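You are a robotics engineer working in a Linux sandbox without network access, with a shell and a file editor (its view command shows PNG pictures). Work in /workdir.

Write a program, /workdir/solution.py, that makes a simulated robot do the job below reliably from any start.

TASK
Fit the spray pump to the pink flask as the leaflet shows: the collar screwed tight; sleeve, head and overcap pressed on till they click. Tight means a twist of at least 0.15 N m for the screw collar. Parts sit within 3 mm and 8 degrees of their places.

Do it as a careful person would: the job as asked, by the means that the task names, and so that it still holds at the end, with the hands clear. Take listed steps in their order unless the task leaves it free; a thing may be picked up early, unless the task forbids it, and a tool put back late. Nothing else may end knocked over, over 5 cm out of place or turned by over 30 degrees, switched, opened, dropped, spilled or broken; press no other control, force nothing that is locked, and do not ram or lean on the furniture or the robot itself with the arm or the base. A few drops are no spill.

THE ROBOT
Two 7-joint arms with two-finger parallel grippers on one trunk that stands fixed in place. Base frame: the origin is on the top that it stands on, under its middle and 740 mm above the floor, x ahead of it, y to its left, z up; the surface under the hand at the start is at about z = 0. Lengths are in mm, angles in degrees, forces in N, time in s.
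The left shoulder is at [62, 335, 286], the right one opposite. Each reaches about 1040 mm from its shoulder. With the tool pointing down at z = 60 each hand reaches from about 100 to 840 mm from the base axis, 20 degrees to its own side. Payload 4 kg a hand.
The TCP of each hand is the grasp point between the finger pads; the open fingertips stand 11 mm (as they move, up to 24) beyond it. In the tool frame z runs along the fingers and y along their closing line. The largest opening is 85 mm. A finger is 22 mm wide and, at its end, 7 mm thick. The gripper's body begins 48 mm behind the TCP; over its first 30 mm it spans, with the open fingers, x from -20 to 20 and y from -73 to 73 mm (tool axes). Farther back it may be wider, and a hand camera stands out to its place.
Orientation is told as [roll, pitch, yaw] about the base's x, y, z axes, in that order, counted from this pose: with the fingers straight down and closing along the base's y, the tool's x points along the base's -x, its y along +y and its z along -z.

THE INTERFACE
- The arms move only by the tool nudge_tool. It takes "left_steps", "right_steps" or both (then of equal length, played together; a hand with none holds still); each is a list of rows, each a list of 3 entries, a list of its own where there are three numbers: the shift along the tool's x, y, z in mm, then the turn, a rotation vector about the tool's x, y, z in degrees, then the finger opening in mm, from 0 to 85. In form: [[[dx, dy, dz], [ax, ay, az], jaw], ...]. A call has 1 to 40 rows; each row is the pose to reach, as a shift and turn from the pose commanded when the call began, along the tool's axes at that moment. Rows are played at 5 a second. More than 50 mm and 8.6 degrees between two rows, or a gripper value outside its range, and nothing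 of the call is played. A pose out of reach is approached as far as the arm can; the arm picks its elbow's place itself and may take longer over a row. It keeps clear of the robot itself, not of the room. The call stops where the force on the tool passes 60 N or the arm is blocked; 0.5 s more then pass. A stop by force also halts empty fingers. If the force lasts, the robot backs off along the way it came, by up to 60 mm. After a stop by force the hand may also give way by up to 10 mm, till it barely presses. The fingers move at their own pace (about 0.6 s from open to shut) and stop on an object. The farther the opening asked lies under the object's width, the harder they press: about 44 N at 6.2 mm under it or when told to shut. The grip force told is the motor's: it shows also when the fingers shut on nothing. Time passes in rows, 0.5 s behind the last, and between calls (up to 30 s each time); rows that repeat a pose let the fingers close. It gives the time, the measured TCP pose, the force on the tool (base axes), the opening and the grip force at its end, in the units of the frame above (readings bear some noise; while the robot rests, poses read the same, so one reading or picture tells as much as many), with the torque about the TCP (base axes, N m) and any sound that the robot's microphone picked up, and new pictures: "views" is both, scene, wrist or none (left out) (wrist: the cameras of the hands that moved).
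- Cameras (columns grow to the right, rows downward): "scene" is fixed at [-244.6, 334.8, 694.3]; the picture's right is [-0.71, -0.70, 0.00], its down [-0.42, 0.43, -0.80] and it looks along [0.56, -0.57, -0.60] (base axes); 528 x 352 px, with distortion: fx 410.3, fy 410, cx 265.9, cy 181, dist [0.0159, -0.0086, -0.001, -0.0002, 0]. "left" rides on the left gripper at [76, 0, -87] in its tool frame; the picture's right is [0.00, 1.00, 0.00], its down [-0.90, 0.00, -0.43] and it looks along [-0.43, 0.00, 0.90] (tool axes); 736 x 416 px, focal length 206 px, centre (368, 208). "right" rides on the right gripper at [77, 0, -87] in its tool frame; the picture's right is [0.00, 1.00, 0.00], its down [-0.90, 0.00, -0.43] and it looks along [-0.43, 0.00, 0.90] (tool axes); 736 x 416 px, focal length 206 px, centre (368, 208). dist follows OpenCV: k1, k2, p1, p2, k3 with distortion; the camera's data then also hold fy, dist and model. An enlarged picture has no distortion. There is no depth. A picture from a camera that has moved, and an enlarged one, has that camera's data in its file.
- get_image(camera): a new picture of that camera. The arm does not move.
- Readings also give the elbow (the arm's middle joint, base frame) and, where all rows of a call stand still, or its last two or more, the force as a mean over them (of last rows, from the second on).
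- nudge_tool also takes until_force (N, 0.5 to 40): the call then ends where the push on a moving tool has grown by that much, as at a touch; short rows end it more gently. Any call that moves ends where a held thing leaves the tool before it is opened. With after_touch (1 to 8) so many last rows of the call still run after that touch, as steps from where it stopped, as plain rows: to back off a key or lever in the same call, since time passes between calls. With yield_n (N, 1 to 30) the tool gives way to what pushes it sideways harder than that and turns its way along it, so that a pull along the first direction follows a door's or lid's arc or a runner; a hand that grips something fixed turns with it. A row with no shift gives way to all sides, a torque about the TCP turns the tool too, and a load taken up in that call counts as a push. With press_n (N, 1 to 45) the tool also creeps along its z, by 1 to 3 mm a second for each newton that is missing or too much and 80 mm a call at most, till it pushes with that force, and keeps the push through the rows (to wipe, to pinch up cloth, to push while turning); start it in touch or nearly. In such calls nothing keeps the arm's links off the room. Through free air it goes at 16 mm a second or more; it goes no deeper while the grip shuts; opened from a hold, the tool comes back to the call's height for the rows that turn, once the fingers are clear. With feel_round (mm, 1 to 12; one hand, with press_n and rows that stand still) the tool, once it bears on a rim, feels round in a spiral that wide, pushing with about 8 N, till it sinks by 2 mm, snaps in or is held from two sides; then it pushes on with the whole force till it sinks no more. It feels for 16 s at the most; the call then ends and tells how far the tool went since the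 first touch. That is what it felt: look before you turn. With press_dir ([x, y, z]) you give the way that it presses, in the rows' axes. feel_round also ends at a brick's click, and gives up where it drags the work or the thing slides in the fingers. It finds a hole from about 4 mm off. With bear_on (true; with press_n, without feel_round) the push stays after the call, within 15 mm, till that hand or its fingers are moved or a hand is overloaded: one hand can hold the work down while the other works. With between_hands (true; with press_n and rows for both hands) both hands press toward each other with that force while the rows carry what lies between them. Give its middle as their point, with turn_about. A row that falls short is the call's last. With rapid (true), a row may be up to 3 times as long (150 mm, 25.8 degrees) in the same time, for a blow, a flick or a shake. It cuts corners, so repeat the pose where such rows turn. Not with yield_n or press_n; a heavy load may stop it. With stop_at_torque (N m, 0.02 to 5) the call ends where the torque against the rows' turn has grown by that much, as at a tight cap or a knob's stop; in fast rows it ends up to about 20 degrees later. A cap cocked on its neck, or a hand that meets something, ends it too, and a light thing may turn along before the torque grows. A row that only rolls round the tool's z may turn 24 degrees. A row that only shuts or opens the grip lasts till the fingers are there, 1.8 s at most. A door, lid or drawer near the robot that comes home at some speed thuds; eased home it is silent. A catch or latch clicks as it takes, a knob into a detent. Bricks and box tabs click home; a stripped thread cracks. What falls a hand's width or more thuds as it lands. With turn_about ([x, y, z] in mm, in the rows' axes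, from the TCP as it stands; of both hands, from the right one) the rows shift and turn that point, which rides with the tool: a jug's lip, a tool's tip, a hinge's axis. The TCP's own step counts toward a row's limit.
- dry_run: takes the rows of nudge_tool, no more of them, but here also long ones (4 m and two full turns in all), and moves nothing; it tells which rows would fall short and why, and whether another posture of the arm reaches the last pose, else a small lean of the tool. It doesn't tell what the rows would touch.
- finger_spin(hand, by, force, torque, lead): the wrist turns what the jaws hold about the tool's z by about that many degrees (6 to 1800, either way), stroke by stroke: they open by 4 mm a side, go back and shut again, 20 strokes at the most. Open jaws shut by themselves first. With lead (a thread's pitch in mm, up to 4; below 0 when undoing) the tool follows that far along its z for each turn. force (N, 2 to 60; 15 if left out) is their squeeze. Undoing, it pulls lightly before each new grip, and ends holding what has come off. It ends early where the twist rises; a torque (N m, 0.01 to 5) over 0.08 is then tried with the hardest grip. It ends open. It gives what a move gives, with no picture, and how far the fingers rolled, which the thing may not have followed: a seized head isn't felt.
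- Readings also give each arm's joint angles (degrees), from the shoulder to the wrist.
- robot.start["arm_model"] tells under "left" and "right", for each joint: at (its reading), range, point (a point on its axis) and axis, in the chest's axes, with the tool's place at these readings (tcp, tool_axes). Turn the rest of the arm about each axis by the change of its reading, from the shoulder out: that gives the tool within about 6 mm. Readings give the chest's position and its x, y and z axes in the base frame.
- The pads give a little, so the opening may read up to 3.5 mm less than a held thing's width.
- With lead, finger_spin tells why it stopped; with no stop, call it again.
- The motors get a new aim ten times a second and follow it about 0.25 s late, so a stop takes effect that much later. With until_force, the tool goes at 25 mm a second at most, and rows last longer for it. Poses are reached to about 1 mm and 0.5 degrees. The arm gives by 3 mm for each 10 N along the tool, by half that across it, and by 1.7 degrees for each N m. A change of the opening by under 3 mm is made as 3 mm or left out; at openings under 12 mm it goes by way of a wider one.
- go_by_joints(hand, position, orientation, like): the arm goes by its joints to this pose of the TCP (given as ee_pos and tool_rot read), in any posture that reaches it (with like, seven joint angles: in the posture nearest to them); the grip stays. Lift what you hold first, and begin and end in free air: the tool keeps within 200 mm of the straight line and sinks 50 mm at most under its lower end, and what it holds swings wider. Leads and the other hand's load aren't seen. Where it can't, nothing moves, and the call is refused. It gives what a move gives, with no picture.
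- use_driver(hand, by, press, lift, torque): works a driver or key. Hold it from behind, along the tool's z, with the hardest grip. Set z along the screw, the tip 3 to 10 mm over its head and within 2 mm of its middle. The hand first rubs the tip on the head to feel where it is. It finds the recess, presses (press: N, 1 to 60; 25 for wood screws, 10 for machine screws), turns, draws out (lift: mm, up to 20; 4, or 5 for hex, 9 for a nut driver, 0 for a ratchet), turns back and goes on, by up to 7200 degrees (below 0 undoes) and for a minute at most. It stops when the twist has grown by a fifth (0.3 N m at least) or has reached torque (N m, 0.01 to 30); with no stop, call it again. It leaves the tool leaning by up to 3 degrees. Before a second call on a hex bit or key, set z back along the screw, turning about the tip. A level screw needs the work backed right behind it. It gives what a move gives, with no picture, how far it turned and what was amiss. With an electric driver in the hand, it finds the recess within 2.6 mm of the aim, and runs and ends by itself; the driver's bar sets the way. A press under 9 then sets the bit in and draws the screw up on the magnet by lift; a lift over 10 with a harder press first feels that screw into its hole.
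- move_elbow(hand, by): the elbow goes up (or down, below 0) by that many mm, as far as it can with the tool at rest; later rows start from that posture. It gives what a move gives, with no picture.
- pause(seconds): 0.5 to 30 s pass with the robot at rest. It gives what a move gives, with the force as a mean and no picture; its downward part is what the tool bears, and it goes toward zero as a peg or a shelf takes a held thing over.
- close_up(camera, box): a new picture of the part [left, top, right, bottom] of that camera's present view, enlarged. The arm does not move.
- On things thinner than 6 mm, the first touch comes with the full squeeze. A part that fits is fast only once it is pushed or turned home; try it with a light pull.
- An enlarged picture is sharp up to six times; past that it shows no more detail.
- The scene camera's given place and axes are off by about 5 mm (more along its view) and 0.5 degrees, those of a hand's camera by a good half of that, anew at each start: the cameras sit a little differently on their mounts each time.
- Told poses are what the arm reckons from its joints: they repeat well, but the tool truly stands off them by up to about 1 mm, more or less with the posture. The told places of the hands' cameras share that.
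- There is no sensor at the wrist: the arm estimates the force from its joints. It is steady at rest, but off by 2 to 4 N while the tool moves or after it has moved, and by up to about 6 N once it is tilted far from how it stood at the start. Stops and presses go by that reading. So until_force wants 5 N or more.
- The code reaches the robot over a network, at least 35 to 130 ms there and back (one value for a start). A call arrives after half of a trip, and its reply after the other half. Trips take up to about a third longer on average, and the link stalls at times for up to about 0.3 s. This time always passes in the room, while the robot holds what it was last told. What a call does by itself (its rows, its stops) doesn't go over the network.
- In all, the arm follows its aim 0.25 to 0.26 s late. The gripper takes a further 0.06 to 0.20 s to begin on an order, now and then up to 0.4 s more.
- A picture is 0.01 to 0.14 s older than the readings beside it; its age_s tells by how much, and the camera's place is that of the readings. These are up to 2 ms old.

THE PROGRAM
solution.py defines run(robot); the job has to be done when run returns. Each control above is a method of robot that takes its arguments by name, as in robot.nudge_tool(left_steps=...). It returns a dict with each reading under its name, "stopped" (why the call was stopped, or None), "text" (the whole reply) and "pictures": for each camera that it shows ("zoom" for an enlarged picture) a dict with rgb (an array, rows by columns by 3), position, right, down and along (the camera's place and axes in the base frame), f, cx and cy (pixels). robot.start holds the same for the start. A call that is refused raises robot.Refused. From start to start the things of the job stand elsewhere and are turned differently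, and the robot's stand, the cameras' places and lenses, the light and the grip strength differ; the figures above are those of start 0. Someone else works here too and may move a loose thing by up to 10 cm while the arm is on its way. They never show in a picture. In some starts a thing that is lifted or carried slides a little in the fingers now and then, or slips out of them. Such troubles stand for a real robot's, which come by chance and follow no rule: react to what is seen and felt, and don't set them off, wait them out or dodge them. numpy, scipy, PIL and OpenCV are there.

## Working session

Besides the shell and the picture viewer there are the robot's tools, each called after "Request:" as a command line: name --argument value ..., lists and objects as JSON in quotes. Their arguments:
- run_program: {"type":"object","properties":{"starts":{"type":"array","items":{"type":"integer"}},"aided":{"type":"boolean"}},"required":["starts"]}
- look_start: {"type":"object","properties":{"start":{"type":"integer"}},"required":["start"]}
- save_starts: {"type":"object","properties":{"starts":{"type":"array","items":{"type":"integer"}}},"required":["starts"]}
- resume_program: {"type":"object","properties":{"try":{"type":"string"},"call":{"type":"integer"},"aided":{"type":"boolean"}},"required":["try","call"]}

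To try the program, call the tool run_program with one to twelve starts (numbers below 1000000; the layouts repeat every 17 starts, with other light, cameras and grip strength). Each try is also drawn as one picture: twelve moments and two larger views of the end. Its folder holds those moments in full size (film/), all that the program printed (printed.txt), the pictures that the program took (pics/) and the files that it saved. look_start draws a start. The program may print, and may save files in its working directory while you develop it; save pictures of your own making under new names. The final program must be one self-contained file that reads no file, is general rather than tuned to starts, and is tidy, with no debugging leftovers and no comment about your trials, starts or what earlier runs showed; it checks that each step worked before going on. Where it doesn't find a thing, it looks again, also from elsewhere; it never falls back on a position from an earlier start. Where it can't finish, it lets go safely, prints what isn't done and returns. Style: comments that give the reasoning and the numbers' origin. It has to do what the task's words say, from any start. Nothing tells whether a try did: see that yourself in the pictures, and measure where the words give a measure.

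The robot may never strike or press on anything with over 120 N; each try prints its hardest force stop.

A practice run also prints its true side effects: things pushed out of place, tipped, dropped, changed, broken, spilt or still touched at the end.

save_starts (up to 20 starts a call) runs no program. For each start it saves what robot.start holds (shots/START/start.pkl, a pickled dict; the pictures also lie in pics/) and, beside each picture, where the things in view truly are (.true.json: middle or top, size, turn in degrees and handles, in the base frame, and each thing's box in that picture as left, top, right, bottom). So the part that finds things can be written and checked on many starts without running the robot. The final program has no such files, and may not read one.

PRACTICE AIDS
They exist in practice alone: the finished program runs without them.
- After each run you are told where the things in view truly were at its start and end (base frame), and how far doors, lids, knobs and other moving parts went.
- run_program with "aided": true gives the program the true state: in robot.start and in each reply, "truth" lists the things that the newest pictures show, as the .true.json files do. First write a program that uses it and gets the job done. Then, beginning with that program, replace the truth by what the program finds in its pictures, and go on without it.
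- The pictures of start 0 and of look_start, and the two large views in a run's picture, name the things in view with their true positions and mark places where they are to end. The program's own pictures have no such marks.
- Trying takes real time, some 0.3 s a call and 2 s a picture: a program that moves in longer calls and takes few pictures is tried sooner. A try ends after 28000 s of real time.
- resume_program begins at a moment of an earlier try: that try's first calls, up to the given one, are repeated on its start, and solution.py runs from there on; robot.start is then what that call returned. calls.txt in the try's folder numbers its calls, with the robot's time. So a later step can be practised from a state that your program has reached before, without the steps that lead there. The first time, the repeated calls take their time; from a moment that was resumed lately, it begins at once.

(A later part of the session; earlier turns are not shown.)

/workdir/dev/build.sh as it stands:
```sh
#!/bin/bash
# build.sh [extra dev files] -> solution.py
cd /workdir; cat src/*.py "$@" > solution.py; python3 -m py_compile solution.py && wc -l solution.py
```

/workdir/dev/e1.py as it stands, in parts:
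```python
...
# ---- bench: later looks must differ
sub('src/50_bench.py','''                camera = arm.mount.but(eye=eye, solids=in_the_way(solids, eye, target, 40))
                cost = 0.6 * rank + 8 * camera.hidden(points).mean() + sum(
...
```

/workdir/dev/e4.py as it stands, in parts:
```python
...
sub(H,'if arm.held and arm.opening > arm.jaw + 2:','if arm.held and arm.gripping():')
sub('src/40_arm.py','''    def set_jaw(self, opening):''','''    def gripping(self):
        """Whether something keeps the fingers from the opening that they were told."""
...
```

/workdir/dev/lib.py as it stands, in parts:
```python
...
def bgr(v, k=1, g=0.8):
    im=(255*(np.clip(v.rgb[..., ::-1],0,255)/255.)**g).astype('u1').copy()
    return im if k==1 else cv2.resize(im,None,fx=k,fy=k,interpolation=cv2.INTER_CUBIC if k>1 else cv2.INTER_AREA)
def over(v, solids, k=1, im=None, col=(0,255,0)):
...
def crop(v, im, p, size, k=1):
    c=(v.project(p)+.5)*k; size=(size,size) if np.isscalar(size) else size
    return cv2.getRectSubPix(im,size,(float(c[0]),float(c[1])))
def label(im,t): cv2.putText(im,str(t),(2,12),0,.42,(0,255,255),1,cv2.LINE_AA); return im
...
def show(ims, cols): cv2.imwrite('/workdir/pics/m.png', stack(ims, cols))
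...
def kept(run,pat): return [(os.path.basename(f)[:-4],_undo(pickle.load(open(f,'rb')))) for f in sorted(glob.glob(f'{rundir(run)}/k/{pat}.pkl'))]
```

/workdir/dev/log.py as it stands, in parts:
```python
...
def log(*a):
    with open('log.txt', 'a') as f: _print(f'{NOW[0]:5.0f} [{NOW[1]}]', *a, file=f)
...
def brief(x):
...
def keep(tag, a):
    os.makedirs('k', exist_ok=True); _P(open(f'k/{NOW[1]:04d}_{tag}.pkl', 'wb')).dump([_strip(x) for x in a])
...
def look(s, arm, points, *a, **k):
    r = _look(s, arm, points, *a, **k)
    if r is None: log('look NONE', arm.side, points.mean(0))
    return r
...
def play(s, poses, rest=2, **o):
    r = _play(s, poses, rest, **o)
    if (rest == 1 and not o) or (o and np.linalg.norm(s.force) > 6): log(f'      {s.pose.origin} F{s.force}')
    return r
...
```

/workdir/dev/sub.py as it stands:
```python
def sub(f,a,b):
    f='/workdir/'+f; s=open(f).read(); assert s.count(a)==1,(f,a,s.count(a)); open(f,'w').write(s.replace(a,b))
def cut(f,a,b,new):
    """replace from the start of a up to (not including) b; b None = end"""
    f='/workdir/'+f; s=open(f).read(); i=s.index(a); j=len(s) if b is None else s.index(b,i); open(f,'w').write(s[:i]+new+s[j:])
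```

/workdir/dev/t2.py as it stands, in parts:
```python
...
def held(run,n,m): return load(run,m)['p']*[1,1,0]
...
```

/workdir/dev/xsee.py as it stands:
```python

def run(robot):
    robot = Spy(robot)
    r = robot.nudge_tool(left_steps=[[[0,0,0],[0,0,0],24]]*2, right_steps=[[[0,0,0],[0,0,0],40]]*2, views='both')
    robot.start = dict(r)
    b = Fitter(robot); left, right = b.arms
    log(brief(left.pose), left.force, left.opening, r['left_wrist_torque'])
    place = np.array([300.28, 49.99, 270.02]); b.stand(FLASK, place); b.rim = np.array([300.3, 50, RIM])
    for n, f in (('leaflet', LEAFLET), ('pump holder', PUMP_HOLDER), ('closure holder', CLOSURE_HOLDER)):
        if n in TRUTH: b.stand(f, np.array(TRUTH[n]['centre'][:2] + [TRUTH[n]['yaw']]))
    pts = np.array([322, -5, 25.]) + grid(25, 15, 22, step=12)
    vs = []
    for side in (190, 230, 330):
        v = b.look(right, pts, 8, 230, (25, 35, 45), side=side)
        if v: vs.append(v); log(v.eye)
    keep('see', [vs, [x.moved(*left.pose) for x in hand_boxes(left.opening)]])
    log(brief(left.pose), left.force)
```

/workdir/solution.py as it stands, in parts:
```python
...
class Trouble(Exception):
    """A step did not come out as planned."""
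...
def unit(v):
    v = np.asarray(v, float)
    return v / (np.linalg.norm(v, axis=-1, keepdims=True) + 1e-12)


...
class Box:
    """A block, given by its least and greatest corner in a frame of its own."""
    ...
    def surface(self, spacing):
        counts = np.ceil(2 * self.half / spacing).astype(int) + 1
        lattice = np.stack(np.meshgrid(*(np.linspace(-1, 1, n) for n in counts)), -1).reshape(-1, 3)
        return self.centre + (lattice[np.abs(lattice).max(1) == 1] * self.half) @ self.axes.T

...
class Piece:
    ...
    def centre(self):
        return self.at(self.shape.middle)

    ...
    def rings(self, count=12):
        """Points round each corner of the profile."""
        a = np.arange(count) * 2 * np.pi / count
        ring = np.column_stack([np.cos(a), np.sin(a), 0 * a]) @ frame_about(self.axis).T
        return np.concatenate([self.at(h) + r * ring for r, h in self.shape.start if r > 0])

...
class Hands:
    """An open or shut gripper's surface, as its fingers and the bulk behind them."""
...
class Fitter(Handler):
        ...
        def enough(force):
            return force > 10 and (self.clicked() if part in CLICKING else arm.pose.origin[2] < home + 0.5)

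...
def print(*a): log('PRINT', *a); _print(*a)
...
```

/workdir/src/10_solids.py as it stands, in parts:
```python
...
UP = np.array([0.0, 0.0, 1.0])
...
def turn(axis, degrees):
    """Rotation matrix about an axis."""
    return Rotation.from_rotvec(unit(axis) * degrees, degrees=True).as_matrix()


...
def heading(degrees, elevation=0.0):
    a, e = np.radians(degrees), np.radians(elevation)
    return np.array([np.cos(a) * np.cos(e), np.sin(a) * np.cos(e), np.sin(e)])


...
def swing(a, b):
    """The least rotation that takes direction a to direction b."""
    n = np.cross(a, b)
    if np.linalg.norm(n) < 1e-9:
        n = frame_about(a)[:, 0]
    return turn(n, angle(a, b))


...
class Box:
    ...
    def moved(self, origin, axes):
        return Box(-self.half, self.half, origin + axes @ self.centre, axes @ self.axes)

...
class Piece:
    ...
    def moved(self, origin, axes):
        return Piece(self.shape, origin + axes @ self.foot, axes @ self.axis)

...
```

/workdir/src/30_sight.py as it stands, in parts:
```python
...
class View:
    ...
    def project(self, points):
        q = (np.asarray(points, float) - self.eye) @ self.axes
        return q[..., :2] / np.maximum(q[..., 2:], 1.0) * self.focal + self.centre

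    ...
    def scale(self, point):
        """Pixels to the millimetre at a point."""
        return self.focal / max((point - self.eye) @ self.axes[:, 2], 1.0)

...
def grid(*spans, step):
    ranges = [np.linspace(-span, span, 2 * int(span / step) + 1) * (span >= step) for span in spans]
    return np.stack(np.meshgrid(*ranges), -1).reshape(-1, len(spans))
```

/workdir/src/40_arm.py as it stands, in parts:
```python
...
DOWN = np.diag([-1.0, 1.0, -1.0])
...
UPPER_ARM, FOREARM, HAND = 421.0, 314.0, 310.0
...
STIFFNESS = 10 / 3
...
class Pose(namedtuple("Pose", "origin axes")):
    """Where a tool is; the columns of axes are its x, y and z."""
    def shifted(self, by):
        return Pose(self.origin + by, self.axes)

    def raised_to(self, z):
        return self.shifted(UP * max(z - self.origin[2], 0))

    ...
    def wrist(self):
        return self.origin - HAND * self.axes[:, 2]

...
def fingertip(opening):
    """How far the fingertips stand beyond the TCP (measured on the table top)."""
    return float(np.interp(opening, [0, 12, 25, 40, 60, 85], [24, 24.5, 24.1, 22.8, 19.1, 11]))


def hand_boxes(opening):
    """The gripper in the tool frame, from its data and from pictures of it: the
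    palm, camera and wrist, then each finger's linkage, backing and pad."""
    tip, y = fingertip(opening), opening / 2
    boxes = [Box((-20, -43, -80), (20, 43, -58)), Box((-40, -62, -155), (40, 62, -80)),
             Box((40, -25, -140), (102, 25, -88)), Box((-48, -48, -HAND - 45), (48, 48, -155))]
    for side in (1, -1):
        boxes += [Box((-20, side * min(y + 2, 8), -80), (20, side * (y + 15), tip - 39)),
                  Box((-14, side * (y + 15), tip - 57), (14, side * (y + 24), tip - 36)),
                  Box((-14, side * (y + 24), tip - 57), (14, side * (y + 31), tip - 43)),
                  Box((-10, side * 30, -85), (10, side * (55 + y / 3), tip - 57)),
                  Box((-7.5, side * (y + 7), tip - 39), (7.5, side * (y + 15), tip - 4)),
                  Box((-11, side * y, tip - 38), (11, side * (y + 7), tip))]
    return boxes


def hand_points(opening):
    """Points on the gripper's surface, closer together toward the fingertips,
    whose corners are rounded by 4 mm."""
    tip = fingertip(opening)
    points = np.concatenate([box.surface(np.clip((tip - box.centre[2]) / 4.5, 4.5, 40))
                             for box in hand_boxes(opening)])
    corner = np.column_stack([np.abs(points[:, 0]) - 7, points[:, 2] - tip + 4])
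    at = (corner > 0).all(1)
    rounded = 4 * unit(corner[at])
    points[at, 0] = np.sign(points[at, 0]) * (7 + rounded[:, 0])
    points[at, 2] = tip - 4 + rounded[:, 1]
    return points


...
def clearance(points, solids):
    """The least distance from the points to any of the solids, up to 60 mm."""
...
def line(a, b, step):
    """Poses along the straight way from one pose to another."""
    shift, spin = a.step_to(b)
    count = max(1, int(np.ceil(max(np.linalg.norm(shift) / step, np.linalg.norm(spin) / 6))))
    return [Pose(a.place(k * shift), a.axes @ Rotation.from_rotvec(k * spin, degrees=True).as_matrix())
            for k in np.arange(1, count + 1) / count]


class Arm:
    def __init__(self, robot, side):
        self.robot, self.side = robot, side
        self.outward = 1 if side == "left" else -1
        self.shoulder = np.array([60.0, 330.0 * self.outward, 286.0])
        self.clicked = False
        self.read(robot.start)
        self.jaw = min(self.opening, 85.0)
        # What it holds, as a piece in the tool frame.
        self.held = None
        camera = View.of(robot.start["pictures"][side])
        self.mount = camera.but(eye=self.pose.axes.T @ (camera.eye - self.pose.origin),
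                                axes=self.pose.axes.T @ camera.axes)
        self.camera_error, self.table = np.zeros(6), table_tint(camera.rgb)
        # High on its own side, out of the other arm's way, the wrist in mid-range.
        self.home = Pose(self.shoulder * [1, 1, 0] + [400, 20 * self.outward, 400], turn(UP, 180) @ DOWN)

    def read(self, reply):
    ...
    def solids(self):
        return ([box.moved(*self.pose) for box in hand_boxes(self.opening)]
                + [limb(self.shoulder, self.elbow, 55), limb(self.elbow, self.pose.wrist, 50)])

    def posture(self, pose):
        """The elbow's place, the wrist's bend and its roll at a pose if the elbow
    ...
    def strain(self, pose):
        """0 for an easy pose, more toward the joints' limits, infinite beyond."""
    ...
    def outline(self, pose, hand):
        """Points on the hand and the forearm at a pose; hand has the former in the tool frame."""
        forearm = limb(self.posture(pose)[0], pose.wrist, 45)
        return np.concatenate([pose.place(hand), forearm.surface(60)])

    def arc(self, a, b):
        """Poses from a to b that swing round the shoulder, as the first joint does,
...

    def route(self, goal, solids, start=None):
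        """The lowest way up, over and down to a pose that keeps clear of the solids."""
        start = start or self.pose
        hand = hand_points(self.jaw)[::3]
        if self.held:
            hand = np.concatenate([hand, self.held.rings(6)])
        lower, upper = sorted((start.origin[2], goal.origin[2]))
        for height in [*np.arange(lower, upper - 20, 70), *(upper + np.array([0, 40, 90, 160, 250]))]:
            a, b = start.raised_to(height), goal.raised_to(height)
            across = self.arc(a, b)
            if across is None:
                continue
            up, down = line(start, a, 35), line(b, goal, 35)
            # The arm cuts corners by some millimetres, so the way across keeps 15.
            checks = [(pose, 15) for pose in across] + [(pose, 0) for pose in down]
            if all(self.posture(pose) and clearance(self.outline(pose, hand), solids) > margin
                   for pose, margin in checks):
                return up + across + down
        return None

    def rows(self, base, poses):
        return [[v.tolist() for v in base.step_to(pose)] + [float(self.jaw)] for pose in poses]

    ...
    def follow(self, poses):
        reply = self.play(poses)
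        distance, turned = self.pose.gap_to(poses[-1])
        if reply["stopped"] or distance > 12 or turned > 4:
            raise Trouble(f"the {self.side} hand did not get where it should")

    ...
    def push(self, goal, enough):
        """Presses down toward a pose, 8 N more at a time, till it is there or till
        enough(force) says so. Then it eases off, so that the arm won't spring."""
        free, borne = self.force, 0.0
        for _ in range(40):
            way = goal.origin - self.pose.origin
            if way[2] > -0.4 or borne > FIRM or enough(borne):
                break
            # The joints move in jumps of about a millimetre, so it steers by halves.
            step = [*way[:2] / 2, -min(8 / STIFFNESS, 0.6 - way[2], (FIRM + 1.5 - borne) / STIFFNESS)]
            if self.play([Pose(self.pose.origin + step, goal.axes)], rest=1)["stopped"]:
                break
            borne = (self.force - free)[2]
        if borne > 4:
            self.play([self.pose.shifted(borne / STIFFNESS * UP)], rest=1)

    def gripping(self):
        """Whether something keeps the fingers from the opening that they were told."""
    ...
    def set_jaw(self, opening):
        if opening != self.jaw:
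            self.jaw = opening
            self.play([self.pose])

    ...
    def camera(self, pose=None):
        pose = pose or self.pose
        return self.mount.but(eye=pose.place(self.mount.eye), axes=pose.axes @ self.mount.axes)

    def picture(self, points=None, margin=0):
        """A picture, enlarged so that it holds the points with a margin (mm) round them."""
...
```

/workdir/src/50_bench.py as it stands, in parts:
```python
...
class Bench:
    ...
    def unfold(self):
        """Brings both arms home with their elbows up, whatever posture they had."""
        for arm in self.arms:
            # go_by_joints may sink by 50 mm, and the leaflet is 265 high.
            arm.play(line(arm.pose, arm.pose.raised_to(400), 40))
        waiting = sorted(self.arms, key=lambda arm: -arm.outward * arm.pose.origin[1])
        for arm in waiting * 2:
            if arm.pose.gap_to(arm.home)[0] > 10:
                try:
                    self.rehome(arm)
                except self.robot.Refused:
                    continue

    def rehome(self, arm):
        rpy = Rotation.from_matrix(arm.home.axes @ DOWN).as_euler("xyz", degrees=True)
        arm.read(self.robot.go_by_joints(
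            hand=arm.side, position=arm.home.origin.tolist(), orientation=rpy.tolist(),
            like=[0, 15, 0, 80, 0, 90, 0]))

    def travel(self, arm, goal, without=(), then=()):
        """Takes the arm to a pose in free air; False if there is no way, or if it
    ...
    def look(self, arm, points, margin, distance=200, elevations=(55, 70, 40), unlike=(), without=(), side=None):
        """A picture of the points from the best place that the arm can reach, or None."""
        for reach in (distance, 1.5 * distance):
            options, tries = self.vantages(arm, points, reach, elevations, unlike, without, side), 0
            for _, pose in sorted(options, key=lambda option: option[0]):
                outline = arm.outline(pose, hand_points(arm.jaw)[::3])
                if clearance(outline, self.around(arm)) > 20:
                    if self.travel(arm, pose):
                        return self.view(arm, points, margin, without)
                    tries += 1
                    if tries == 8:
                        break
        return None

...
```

View /workdir/runs/023_start11/film.png

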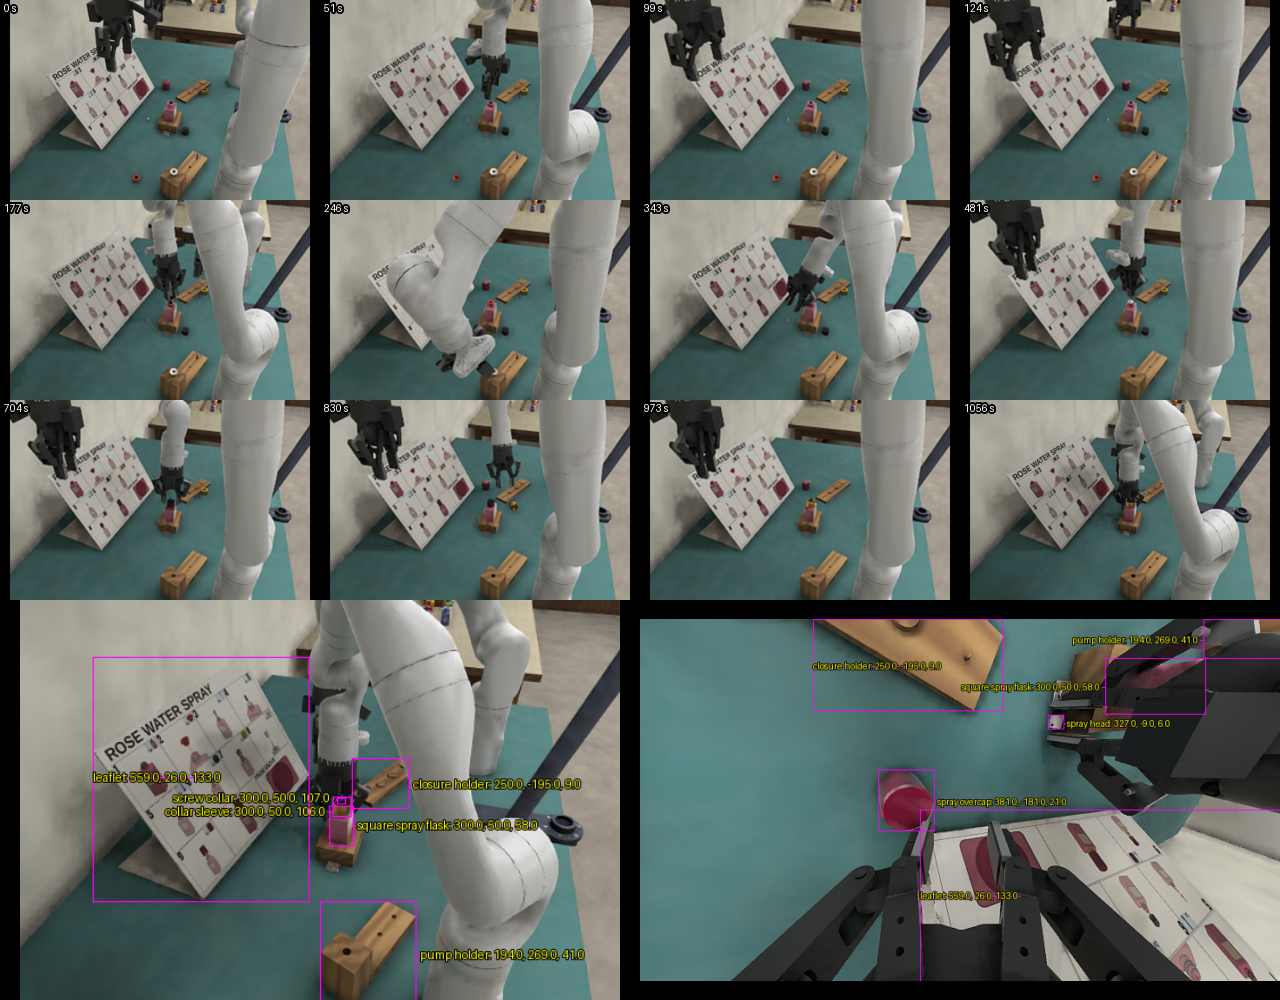

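```bash
cd /workdir && python3 - <<'EOF'
s=open('dev/xsee.py').read()
i=s.index("    pts = ")
s=s[:i]+'''    vs = []
    left.play(line(left.pose, left.pose.shifted(150 * UP), 10)); left.play(line(left.pose, left.pose.shifted(np.array([-20, -60, 90])), 10))
    for yaw in (0, 45, 90):
        base = left.pose
        pts = left.pose.origin + 100 * UP + grid(75, 75, 85, step=25)
        v = b.look(right, pts, 8, 330, (10, 25), side=-90)
        if v: vs.append([v, [x.moved(*left.pose) for x in hand_boxes(left.opening)], list(left.pose)]); log(v.eye, brief(left.pose))
        left.play([Pose(base.origin, turn(UP, by) @ base.axes) for by in range(5, 46, 5)])
    keep('see', [vs])
'''
open('dev/xsee.py','w').write(s)
EOF
dev/build.sh dev/log.py dev/xsee.py
```

```text
2286 solution.py
```

Request:
resume_program --try "019_start11" --call 605 --aided true

```text
start 11: the program ran to its end; ended at 1066 s after 15 calls; force stops 0; side effects: none; picture: runs/024_start11/film.png
truly, at the start (base frame, mm): neck seal middle [337.0, 322.0, 5.0], turned 33.0 degrees; pump body middle [218.0, 333.0, 54.0], turned -111.0 degrees; pump piston middle [169.0, 204.0, 30.0], turned -111.0 degrees; screw collar middle [233.0, 81.0, 13.0], turned 3.0 degrees; collar sleeve middle [202.0, -193.0, 11.0], turned -81.0 degrees; spray head middle [327.0, -9.0, 6.0], turned -90.0 degrees; spray overcap middle [381.0, -181.0, 21.0], turned 74.0 degrees; square spray flask middle [300.0, 50.0, 58.0], turned -90.0 degrees; leaflet middle [559.0, 26.0, 133.0], turned -98.0 degrees; pump holder middle [194.0, 269.0, 41.0], turned -111.0 degrees; closure holder middle [250.0, -195.0, 9.0], turned -115.0 degrees
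truly, at the end (base frame, mm): screw collar middle [300.0, 50.0, 107.0], turned -140.0 degrees; collar sleeve middle [300.0, 50.0, 106.0], turned 55.0 degrees; spray head middle [327.0, -9.0, 6.0], turned -90.0 degrees; spray overcap middle [381.0, -181.0, 21.0], turned 74.0 degrees; square spray flask middle [300.0, 50.0, 58.0], turned -89.0 degrees; closure holder middle [250.0, -195.0, 9.0], turned -115.0 degrees; leaflet middle [559.0, 26.0, 133.0], turned -98.0 degrees; pump holder middle [194.0, 269.0, 41.0], turned -111.0 degrees
```

```bash
cd /workdir && dev/L 024_start11; cd dev; cat > t35.py <<'EOF'
from lib import *
n,(vs,)=kept('024_start11','*see')[0]
ims=[]
for v,hb,(o,ax) in vs:
    c=o+100*UP; k=2.4/v.scale(c); im=over(v,hb[:4],k,im=bgr(v,k,.55)); im=crop(v,im,c,(560,560),k)
    up=v.project(c+10*UP)-v.project(c); R=cv2.getRotationMatrix2D((280,280),np.degrees(np.arctan2(up[0],-up[1])),1); ims.append(cv2.warpAffine(im,R,(560,560)))
show(ims,3)
EOF
python3 t35.py
```

```text
 1043 [1] ([326.4 -10.9 32.6] t0.8 y-90) [-0.1 0.9 7.6] 24.2 [0.51, 0.25, 0.01]
 1053 [6] [453.8 -328.4 510.7] ([305.3 -69 269.8] t0.4 y-90)
 1058 [10] [455.5 -328.6 509 ] ([305.8 -69.4 270.3] t0.3 y-45)
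 1063 [14] [456.3 -328.2 509.2] ([306.3 -69.5 269.8] t0.1 y-0)
```

View /workdir/pics/m.png

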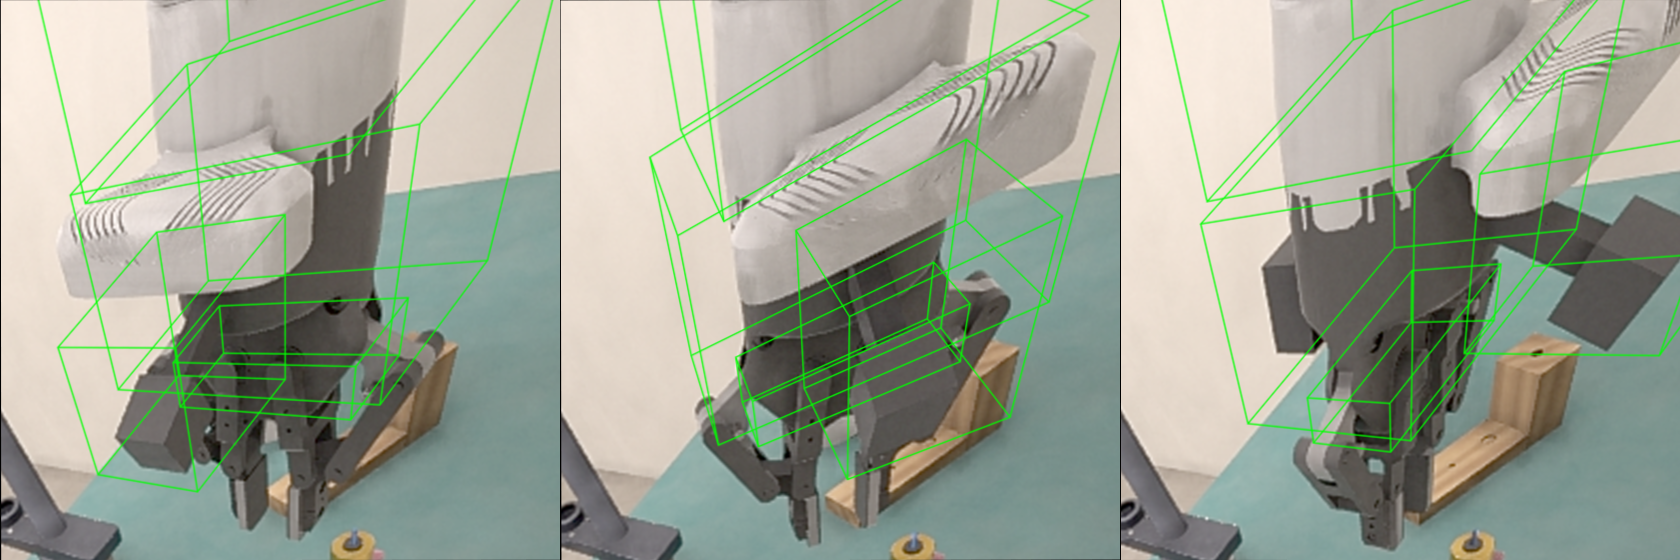

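```bash
cd /workdir; python3 - <<'EOF'
s=open('dev/xsee.py').read()
i=s.index("    for yaw in")
s=s[:i]+'''    left.play(line(left.pose, left.pose.shifted(np.array([100, 150, 140])), 30))
    pts = left.pose.origin + 110 * UP + grid(75, 75, 85, step=25)
    eye = left.pose.origin + 110 * UP + np.array([0, -420, 0])
    for lean in (65, 55, 45):
        axes = swing(-UP, heading(90, lean - 90)) @ turn(UP, 90) @ DOWN
        for yaw in (90, 270, 0, 180):
            axes = swing(-UP, heading(90, lean - 90)) @ turn(UP, yaw) @ DOWN
            pose = Pose(eye - axes @ right.mount.eye, axes); u, v = right.camera(pose).project(pts.mean(0))
            log(lean, yaw, u, v, right.strain(pose))
            if 100 < u < 640 and 60 < v < 170 and right.strain(pose) < 99 and b.travel(right, pose): break
        else: continue
        break
    for yaw in range(4):
        base = left.pose
        v = right.picture(pts, 8); vs.append([v, [], list(left.pose)]); log(v.eye, brief(left.pose))
        if yaw < 3: left.play([Pose(base.origin, turn(UP, by) @ base.axes) for by in range(6, 91, 6)])
    keep('see', [vs])
'''
open('dev/xsee.py','w').write(s)
EOF
dev/build.sh dev/log.py dev/xsee.py
```

```text
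2296 solution.py
```

Request:
resume_program --try "019_start11" --call 605 --aided true

```text
start 11: the program ran to its end; ended at 1072 s after 13 calls; force stops 0; side effects: none; picture: runs/025_start11/film.png
truly, at the start (base frame, mm): neck seal middle [337.0, 322.0, 5.0], turned 33.0 degrees; pump body middle [218.0, 333.0, 54.0], turned -111.0 degrees; pump piston middle [169.0, 204.0, 30.0], turned -111.0 degrees; screw collar middle [233.0, 81.0, 13.0], turned 3.0 degrees; collar sleeve middle [202.0, -193.0, 11.0], turned -81.0 degrees; spray head middle [327.0, -9.0, 6.0], turned -90.0 degrees; spray overcap middle [381.0, -181.0, 21.0], turned 74.0 degrees; square spray flask middle [300.0, 50.0, 58.0], turned -90.0 degrees; leaflet middle [559.0, 26.0, 133.0], turned -98.0 degrees; pump holder middle [194.0, 269.0, 41.0], turned -111.0 degrees; closure holder middle [250.0, -195.0, 9.0], turned -115.0 degrees
truly, at the end (base frame, mm): screw collar middle [300.0, 50.0, 107.0], turned -140.0 degrees; collar sleeve middle [300.0, 50.0, 106.0], turned 55.0 degrees; spray head middle [327.0, -9.0, 6.0], turned -90.0 degrees; spray overcap middle [381.0, -181.0, 21.0], turned 74.0 degrees; leaflet middle [559.0, 26.0, 133.0], turned -98.0 degrees; square spray flask middle [300.0, 50.0, 58.0], turned -89.0 degrees
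```

```bash
cd /workdir && dev/L 025_start11; cd dev; cat > t35.py <<'EOF'
from lib import *
n,(vs,)=kept('025_start11','*see')[0]
ims=[]
for v,hb,(o,ax) in vs:
    # rectify onto the plane through the tool axis that faces the camera
    e=(v.eye-o)@ax; k=int(abs(e[1])>abs(e[0])); u=1-k
    A,Z=np.meshgrid(np.arange(-115,115,.55),np.arange(-230,30,.55)); P=np.zeros(A.shape+(3,)); P[...,u]=A; P[...,2]=Z
    px=v.project(o+P@ax.T).astype('f4'); im=cv2.remap(bgr(v,1,.55),px,None,cv2.INTER_CUBIC)
    for a in range(-100,101,20): x=int((a+115)/.55); cv2.line(im,(x,0),(x,999),(0,200,0),1) if a%40==0 else 0; cv2.putText(im,str(a),(x-10,465),0,.3,(0,0,255))
    for z in range(-220,21,20): y=int((z+230)/.55); cv2.line(im,(0,y),(999,y),(0,200,0),1) if z%40==0 else 0; cv2.putText(im,str(z),(0,y+3),0,.35,(0,0,255))
    ims.append(label(im,'xy'[u]+f' eye{e.round()}'))
show(ims,4)
EOF
python3 t35.py
```

```text
 1043 [1] ([326.4 -10.9 32.6] t0.8 y-90) [-0.1 0.9 7.6] 24.2 [0.51, 0.25, 0.01]
 1053 [4] 65 90 367.7087430446258 205.97687875808646 inf
 1053 [4] 65 270 367.5561450018653 -41.12356214216052 1.6562523867090186
 1053 [4] 65 0 473.8076004913441 109.69277952358074 3.7862378830385417
 1059 [7] [405.6 -340.4 518.5] ([405.9 81 409.1] t0.3 y-90)
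 1063 [9] [405.6 -340.4 518.5] ([405.6 80.6 409.3] t0.1 y-0)
 1068 [11] [405.6 -340.5 518.5] ([406.1 80.9 409 ] t0.4 y90)
 1072 [13] [405.6 -340.4 518.5] ([406.1 81 409.1] t0.5 y180)
```

View /workdir/pics/m.png

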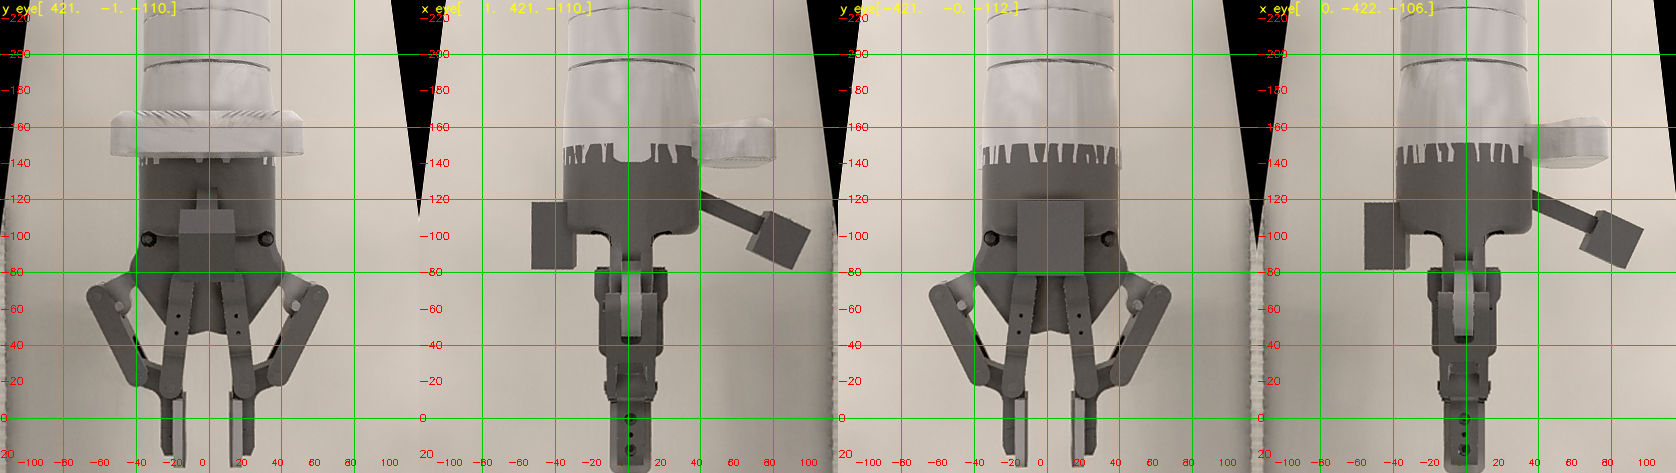

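```bash
cd /workdir/dev && cat > e6.py <<'EOF'
from sub import *
A='src/40_arm.py'
cut(A,'def hand_boxes','def hand_points','''def hand_boxes(opening):
    """The gripper in the tool frame, from its data and from pictures of it."""
    tip, y = fingertip(opening), opening / 2
    # The palm, the body, the block on its back, the camera, the module over that, and the wrist.
    boxes = [Box((-13, -43, -101), (13, 43, -50)), Box((-38, -38, -250), (38, 38, -101)),
             Box((-55, -17, -122), (-30, 17, -83)), Box((38, -14, -128), (101, 14, -83)),
             Box((36, -47, -168), (81, 47, -140)), Box((-48, -48, -HAND - 45), (48, 48, -250))]
    # Each finger's inner and outer links, its backing and its pad.
    for side in (1, -1):
        boxes += [Box((-20, side * min(y + 2, 8), -85), (20, side * (y + 15), tip - 58)),
                  Box((-15, side * (y + 2), tip - 58), (15, side * (y + 24), tip - 36)),
                  Box((-14, side * (y + 24), tip - 58), (14, side * (y + 31), tip - 42)),
                  Box((-13, side * 30, -85), (13, side * (63 + y / 4), tip - 58)),
                  Box((-7.5, side * (y + 7), tip - 36), (7.5, side * (y + 15), tip - 4)),
                  Box((-11, side * y, tip - 38), (11, side * (y + 7), tip))]
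    return boxes


''')
sub(A,"box.surface(np.clip((tip - box.centre[2]) / 4.5, 4.5, 40))\n                             for box in hand_boxes(opening)])",
      "box.surface(2.3 + (tip - box.centre[2]) / 9) for box in hand_boxes(opening)])")
sub(A,'''    def route(self, goal''','''    def over(self, pose, height):
        """A pose raised to a height, and drawn toward the shoulder if it would be out of reach."""
        pose = pose.raised_to(height)
        span = pose.wrist - self.shoulder
        reach = np.sqrt(max((UPPER_ARM + FOREARM - 20) ** 2 - span[2] ** 2, 0))
        return pose.shifted(-unit(span * [1, 1, 0]) * max(np.hypot(*span[:2]) - reach, 0))

    def route(self, goal''')
cut(A,'    def route(self, goal','    def rows(','''    def route(self, goal, solids):
        """The lowest way up, over and down to a pose that keeps clear of the solids."""
        hand = hand_points(self.jaw)[::5]
        if self.held:
            hand = np.concatenate([hand, self.held.rings(6)])
        lower, upper = sorted((self.pose.origin[2], goal.origin[2]))
        for height in [*np.arange(lower, upper - 20, 70), *(upper + np.array([0, 40, 90, 160, 250]))]:
            a, b = self.over(self.pose, height), self.over(goal, height)
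            across = self.arc(a, b)
            if across is None:
                continue
            up, down = line(self.pose, a, 35), line(b, goal, 35)
            # The arm cuts corners by some millimetres, so the way across keeps 15.
            checks = [(pose, 15) for pose in across] + [(pose, 0) for pose in up[1:] + down]
            if all(self.posture(pose) and clearance(self.outline(pose, hand), solids) > margin
                   for pose, margin in checks):
                return up + across + down
        return None

''')
sub(A,'''        if reply["stopped"] or distance > 12 or turned > 4:
            raise Trouble(f"the {self.side} hand did not get where it should")''','''        if reply["stopped"] or distance > 12 or turned > 4:
            raise Trouble(f"the {self.side} hand did not get where it should ({reply['stopped'] or 'out of reach'})")''')
sub(A,'''        enough(force) says so. Then it eases off, so that the arm won't spring."""''','''        enough(force) says so. Then it eases off, so that the arm won't spring.
        Gives the force that it got to."""''')
sub(A,'''            self.play([self.pose.shifted(borne / STIFFNESS * UP)], rest=1)
''','''            self.play([self.pose.shifted(borne / STIFFNESS * UP)], rest=1)
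        return borne
''')
sub(A,'''        if opening != self.jaw:
            self.jaw = opening''','''        if min(opening, 85.0) != self.jaw:
            self.jaw = min(opening, 85.0)''')
sub(A,"self.jaw = min(self.opening, 85.0)\n        # What","self.jaw = min(self.opening, 85.0)\n        # What")
B='src/50_bench.py'
sub(B,"""            # go_by_joints may sink by 50 mm, and the leaflet is 265 high.
            arm.play(line(arm.pose, arm.pose.raised_to(400), 40))""","""            self.lift(arm)""")
sub(B,"""    def rehome(self, arm):""","""    def lift(self, arm):
        # go_by_joints may sink by 50 mm, and the leaflet is 265 high.
        arm.play(line(arm.pose, arm.over(arm.pose, 400), 40))

    def rehome(self, arm):""")
sub(B,"                arm.play(line(arm.pose, arm.pose.raised_to(400), 40))","                self.lift(arm)")
sub(B,"hand_points(arm.jaw)[::3]","hand_points(arm.jaw)[::5]")
EOF
python3 e6.py && python3 -c "
from lib import *
for o in (0,24,60,85): print(o,len(hand_points(o)), len(Hands(o).bulk), len(Hands(o).fingers))"; grep -n '"stopped"' ../runs/019_start3/solution.py | head -2; grep -m3 "stopped in" ../runs/019_start3/log.txt | cut -c1-200
```

```text
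0 1522 958 564
24 1554 990 564
60 1648 1084 564
85 1694 1130 564
1188:            if reply["stopped"]:
1196:        if reply["stopped"] or distance > 12 or turned > 4:
  364 [250]    ! nudge_tool stopped in row 3 (right hand): the force on the tool changed by as much as was asked; the commanded pose now lies on the row's line, as far along as the tool got
  480 [314]    ! nudge_tool stopped in row 3 (right hand): the force on the tool changed by as much as was asked; the commanded pose now lies on the row's line, as far along as the tool got
  532 [344]    ! nudge_tool stopped in row 3 (right hand): the held thing left the tool; the commanded pose is now the measured one
```

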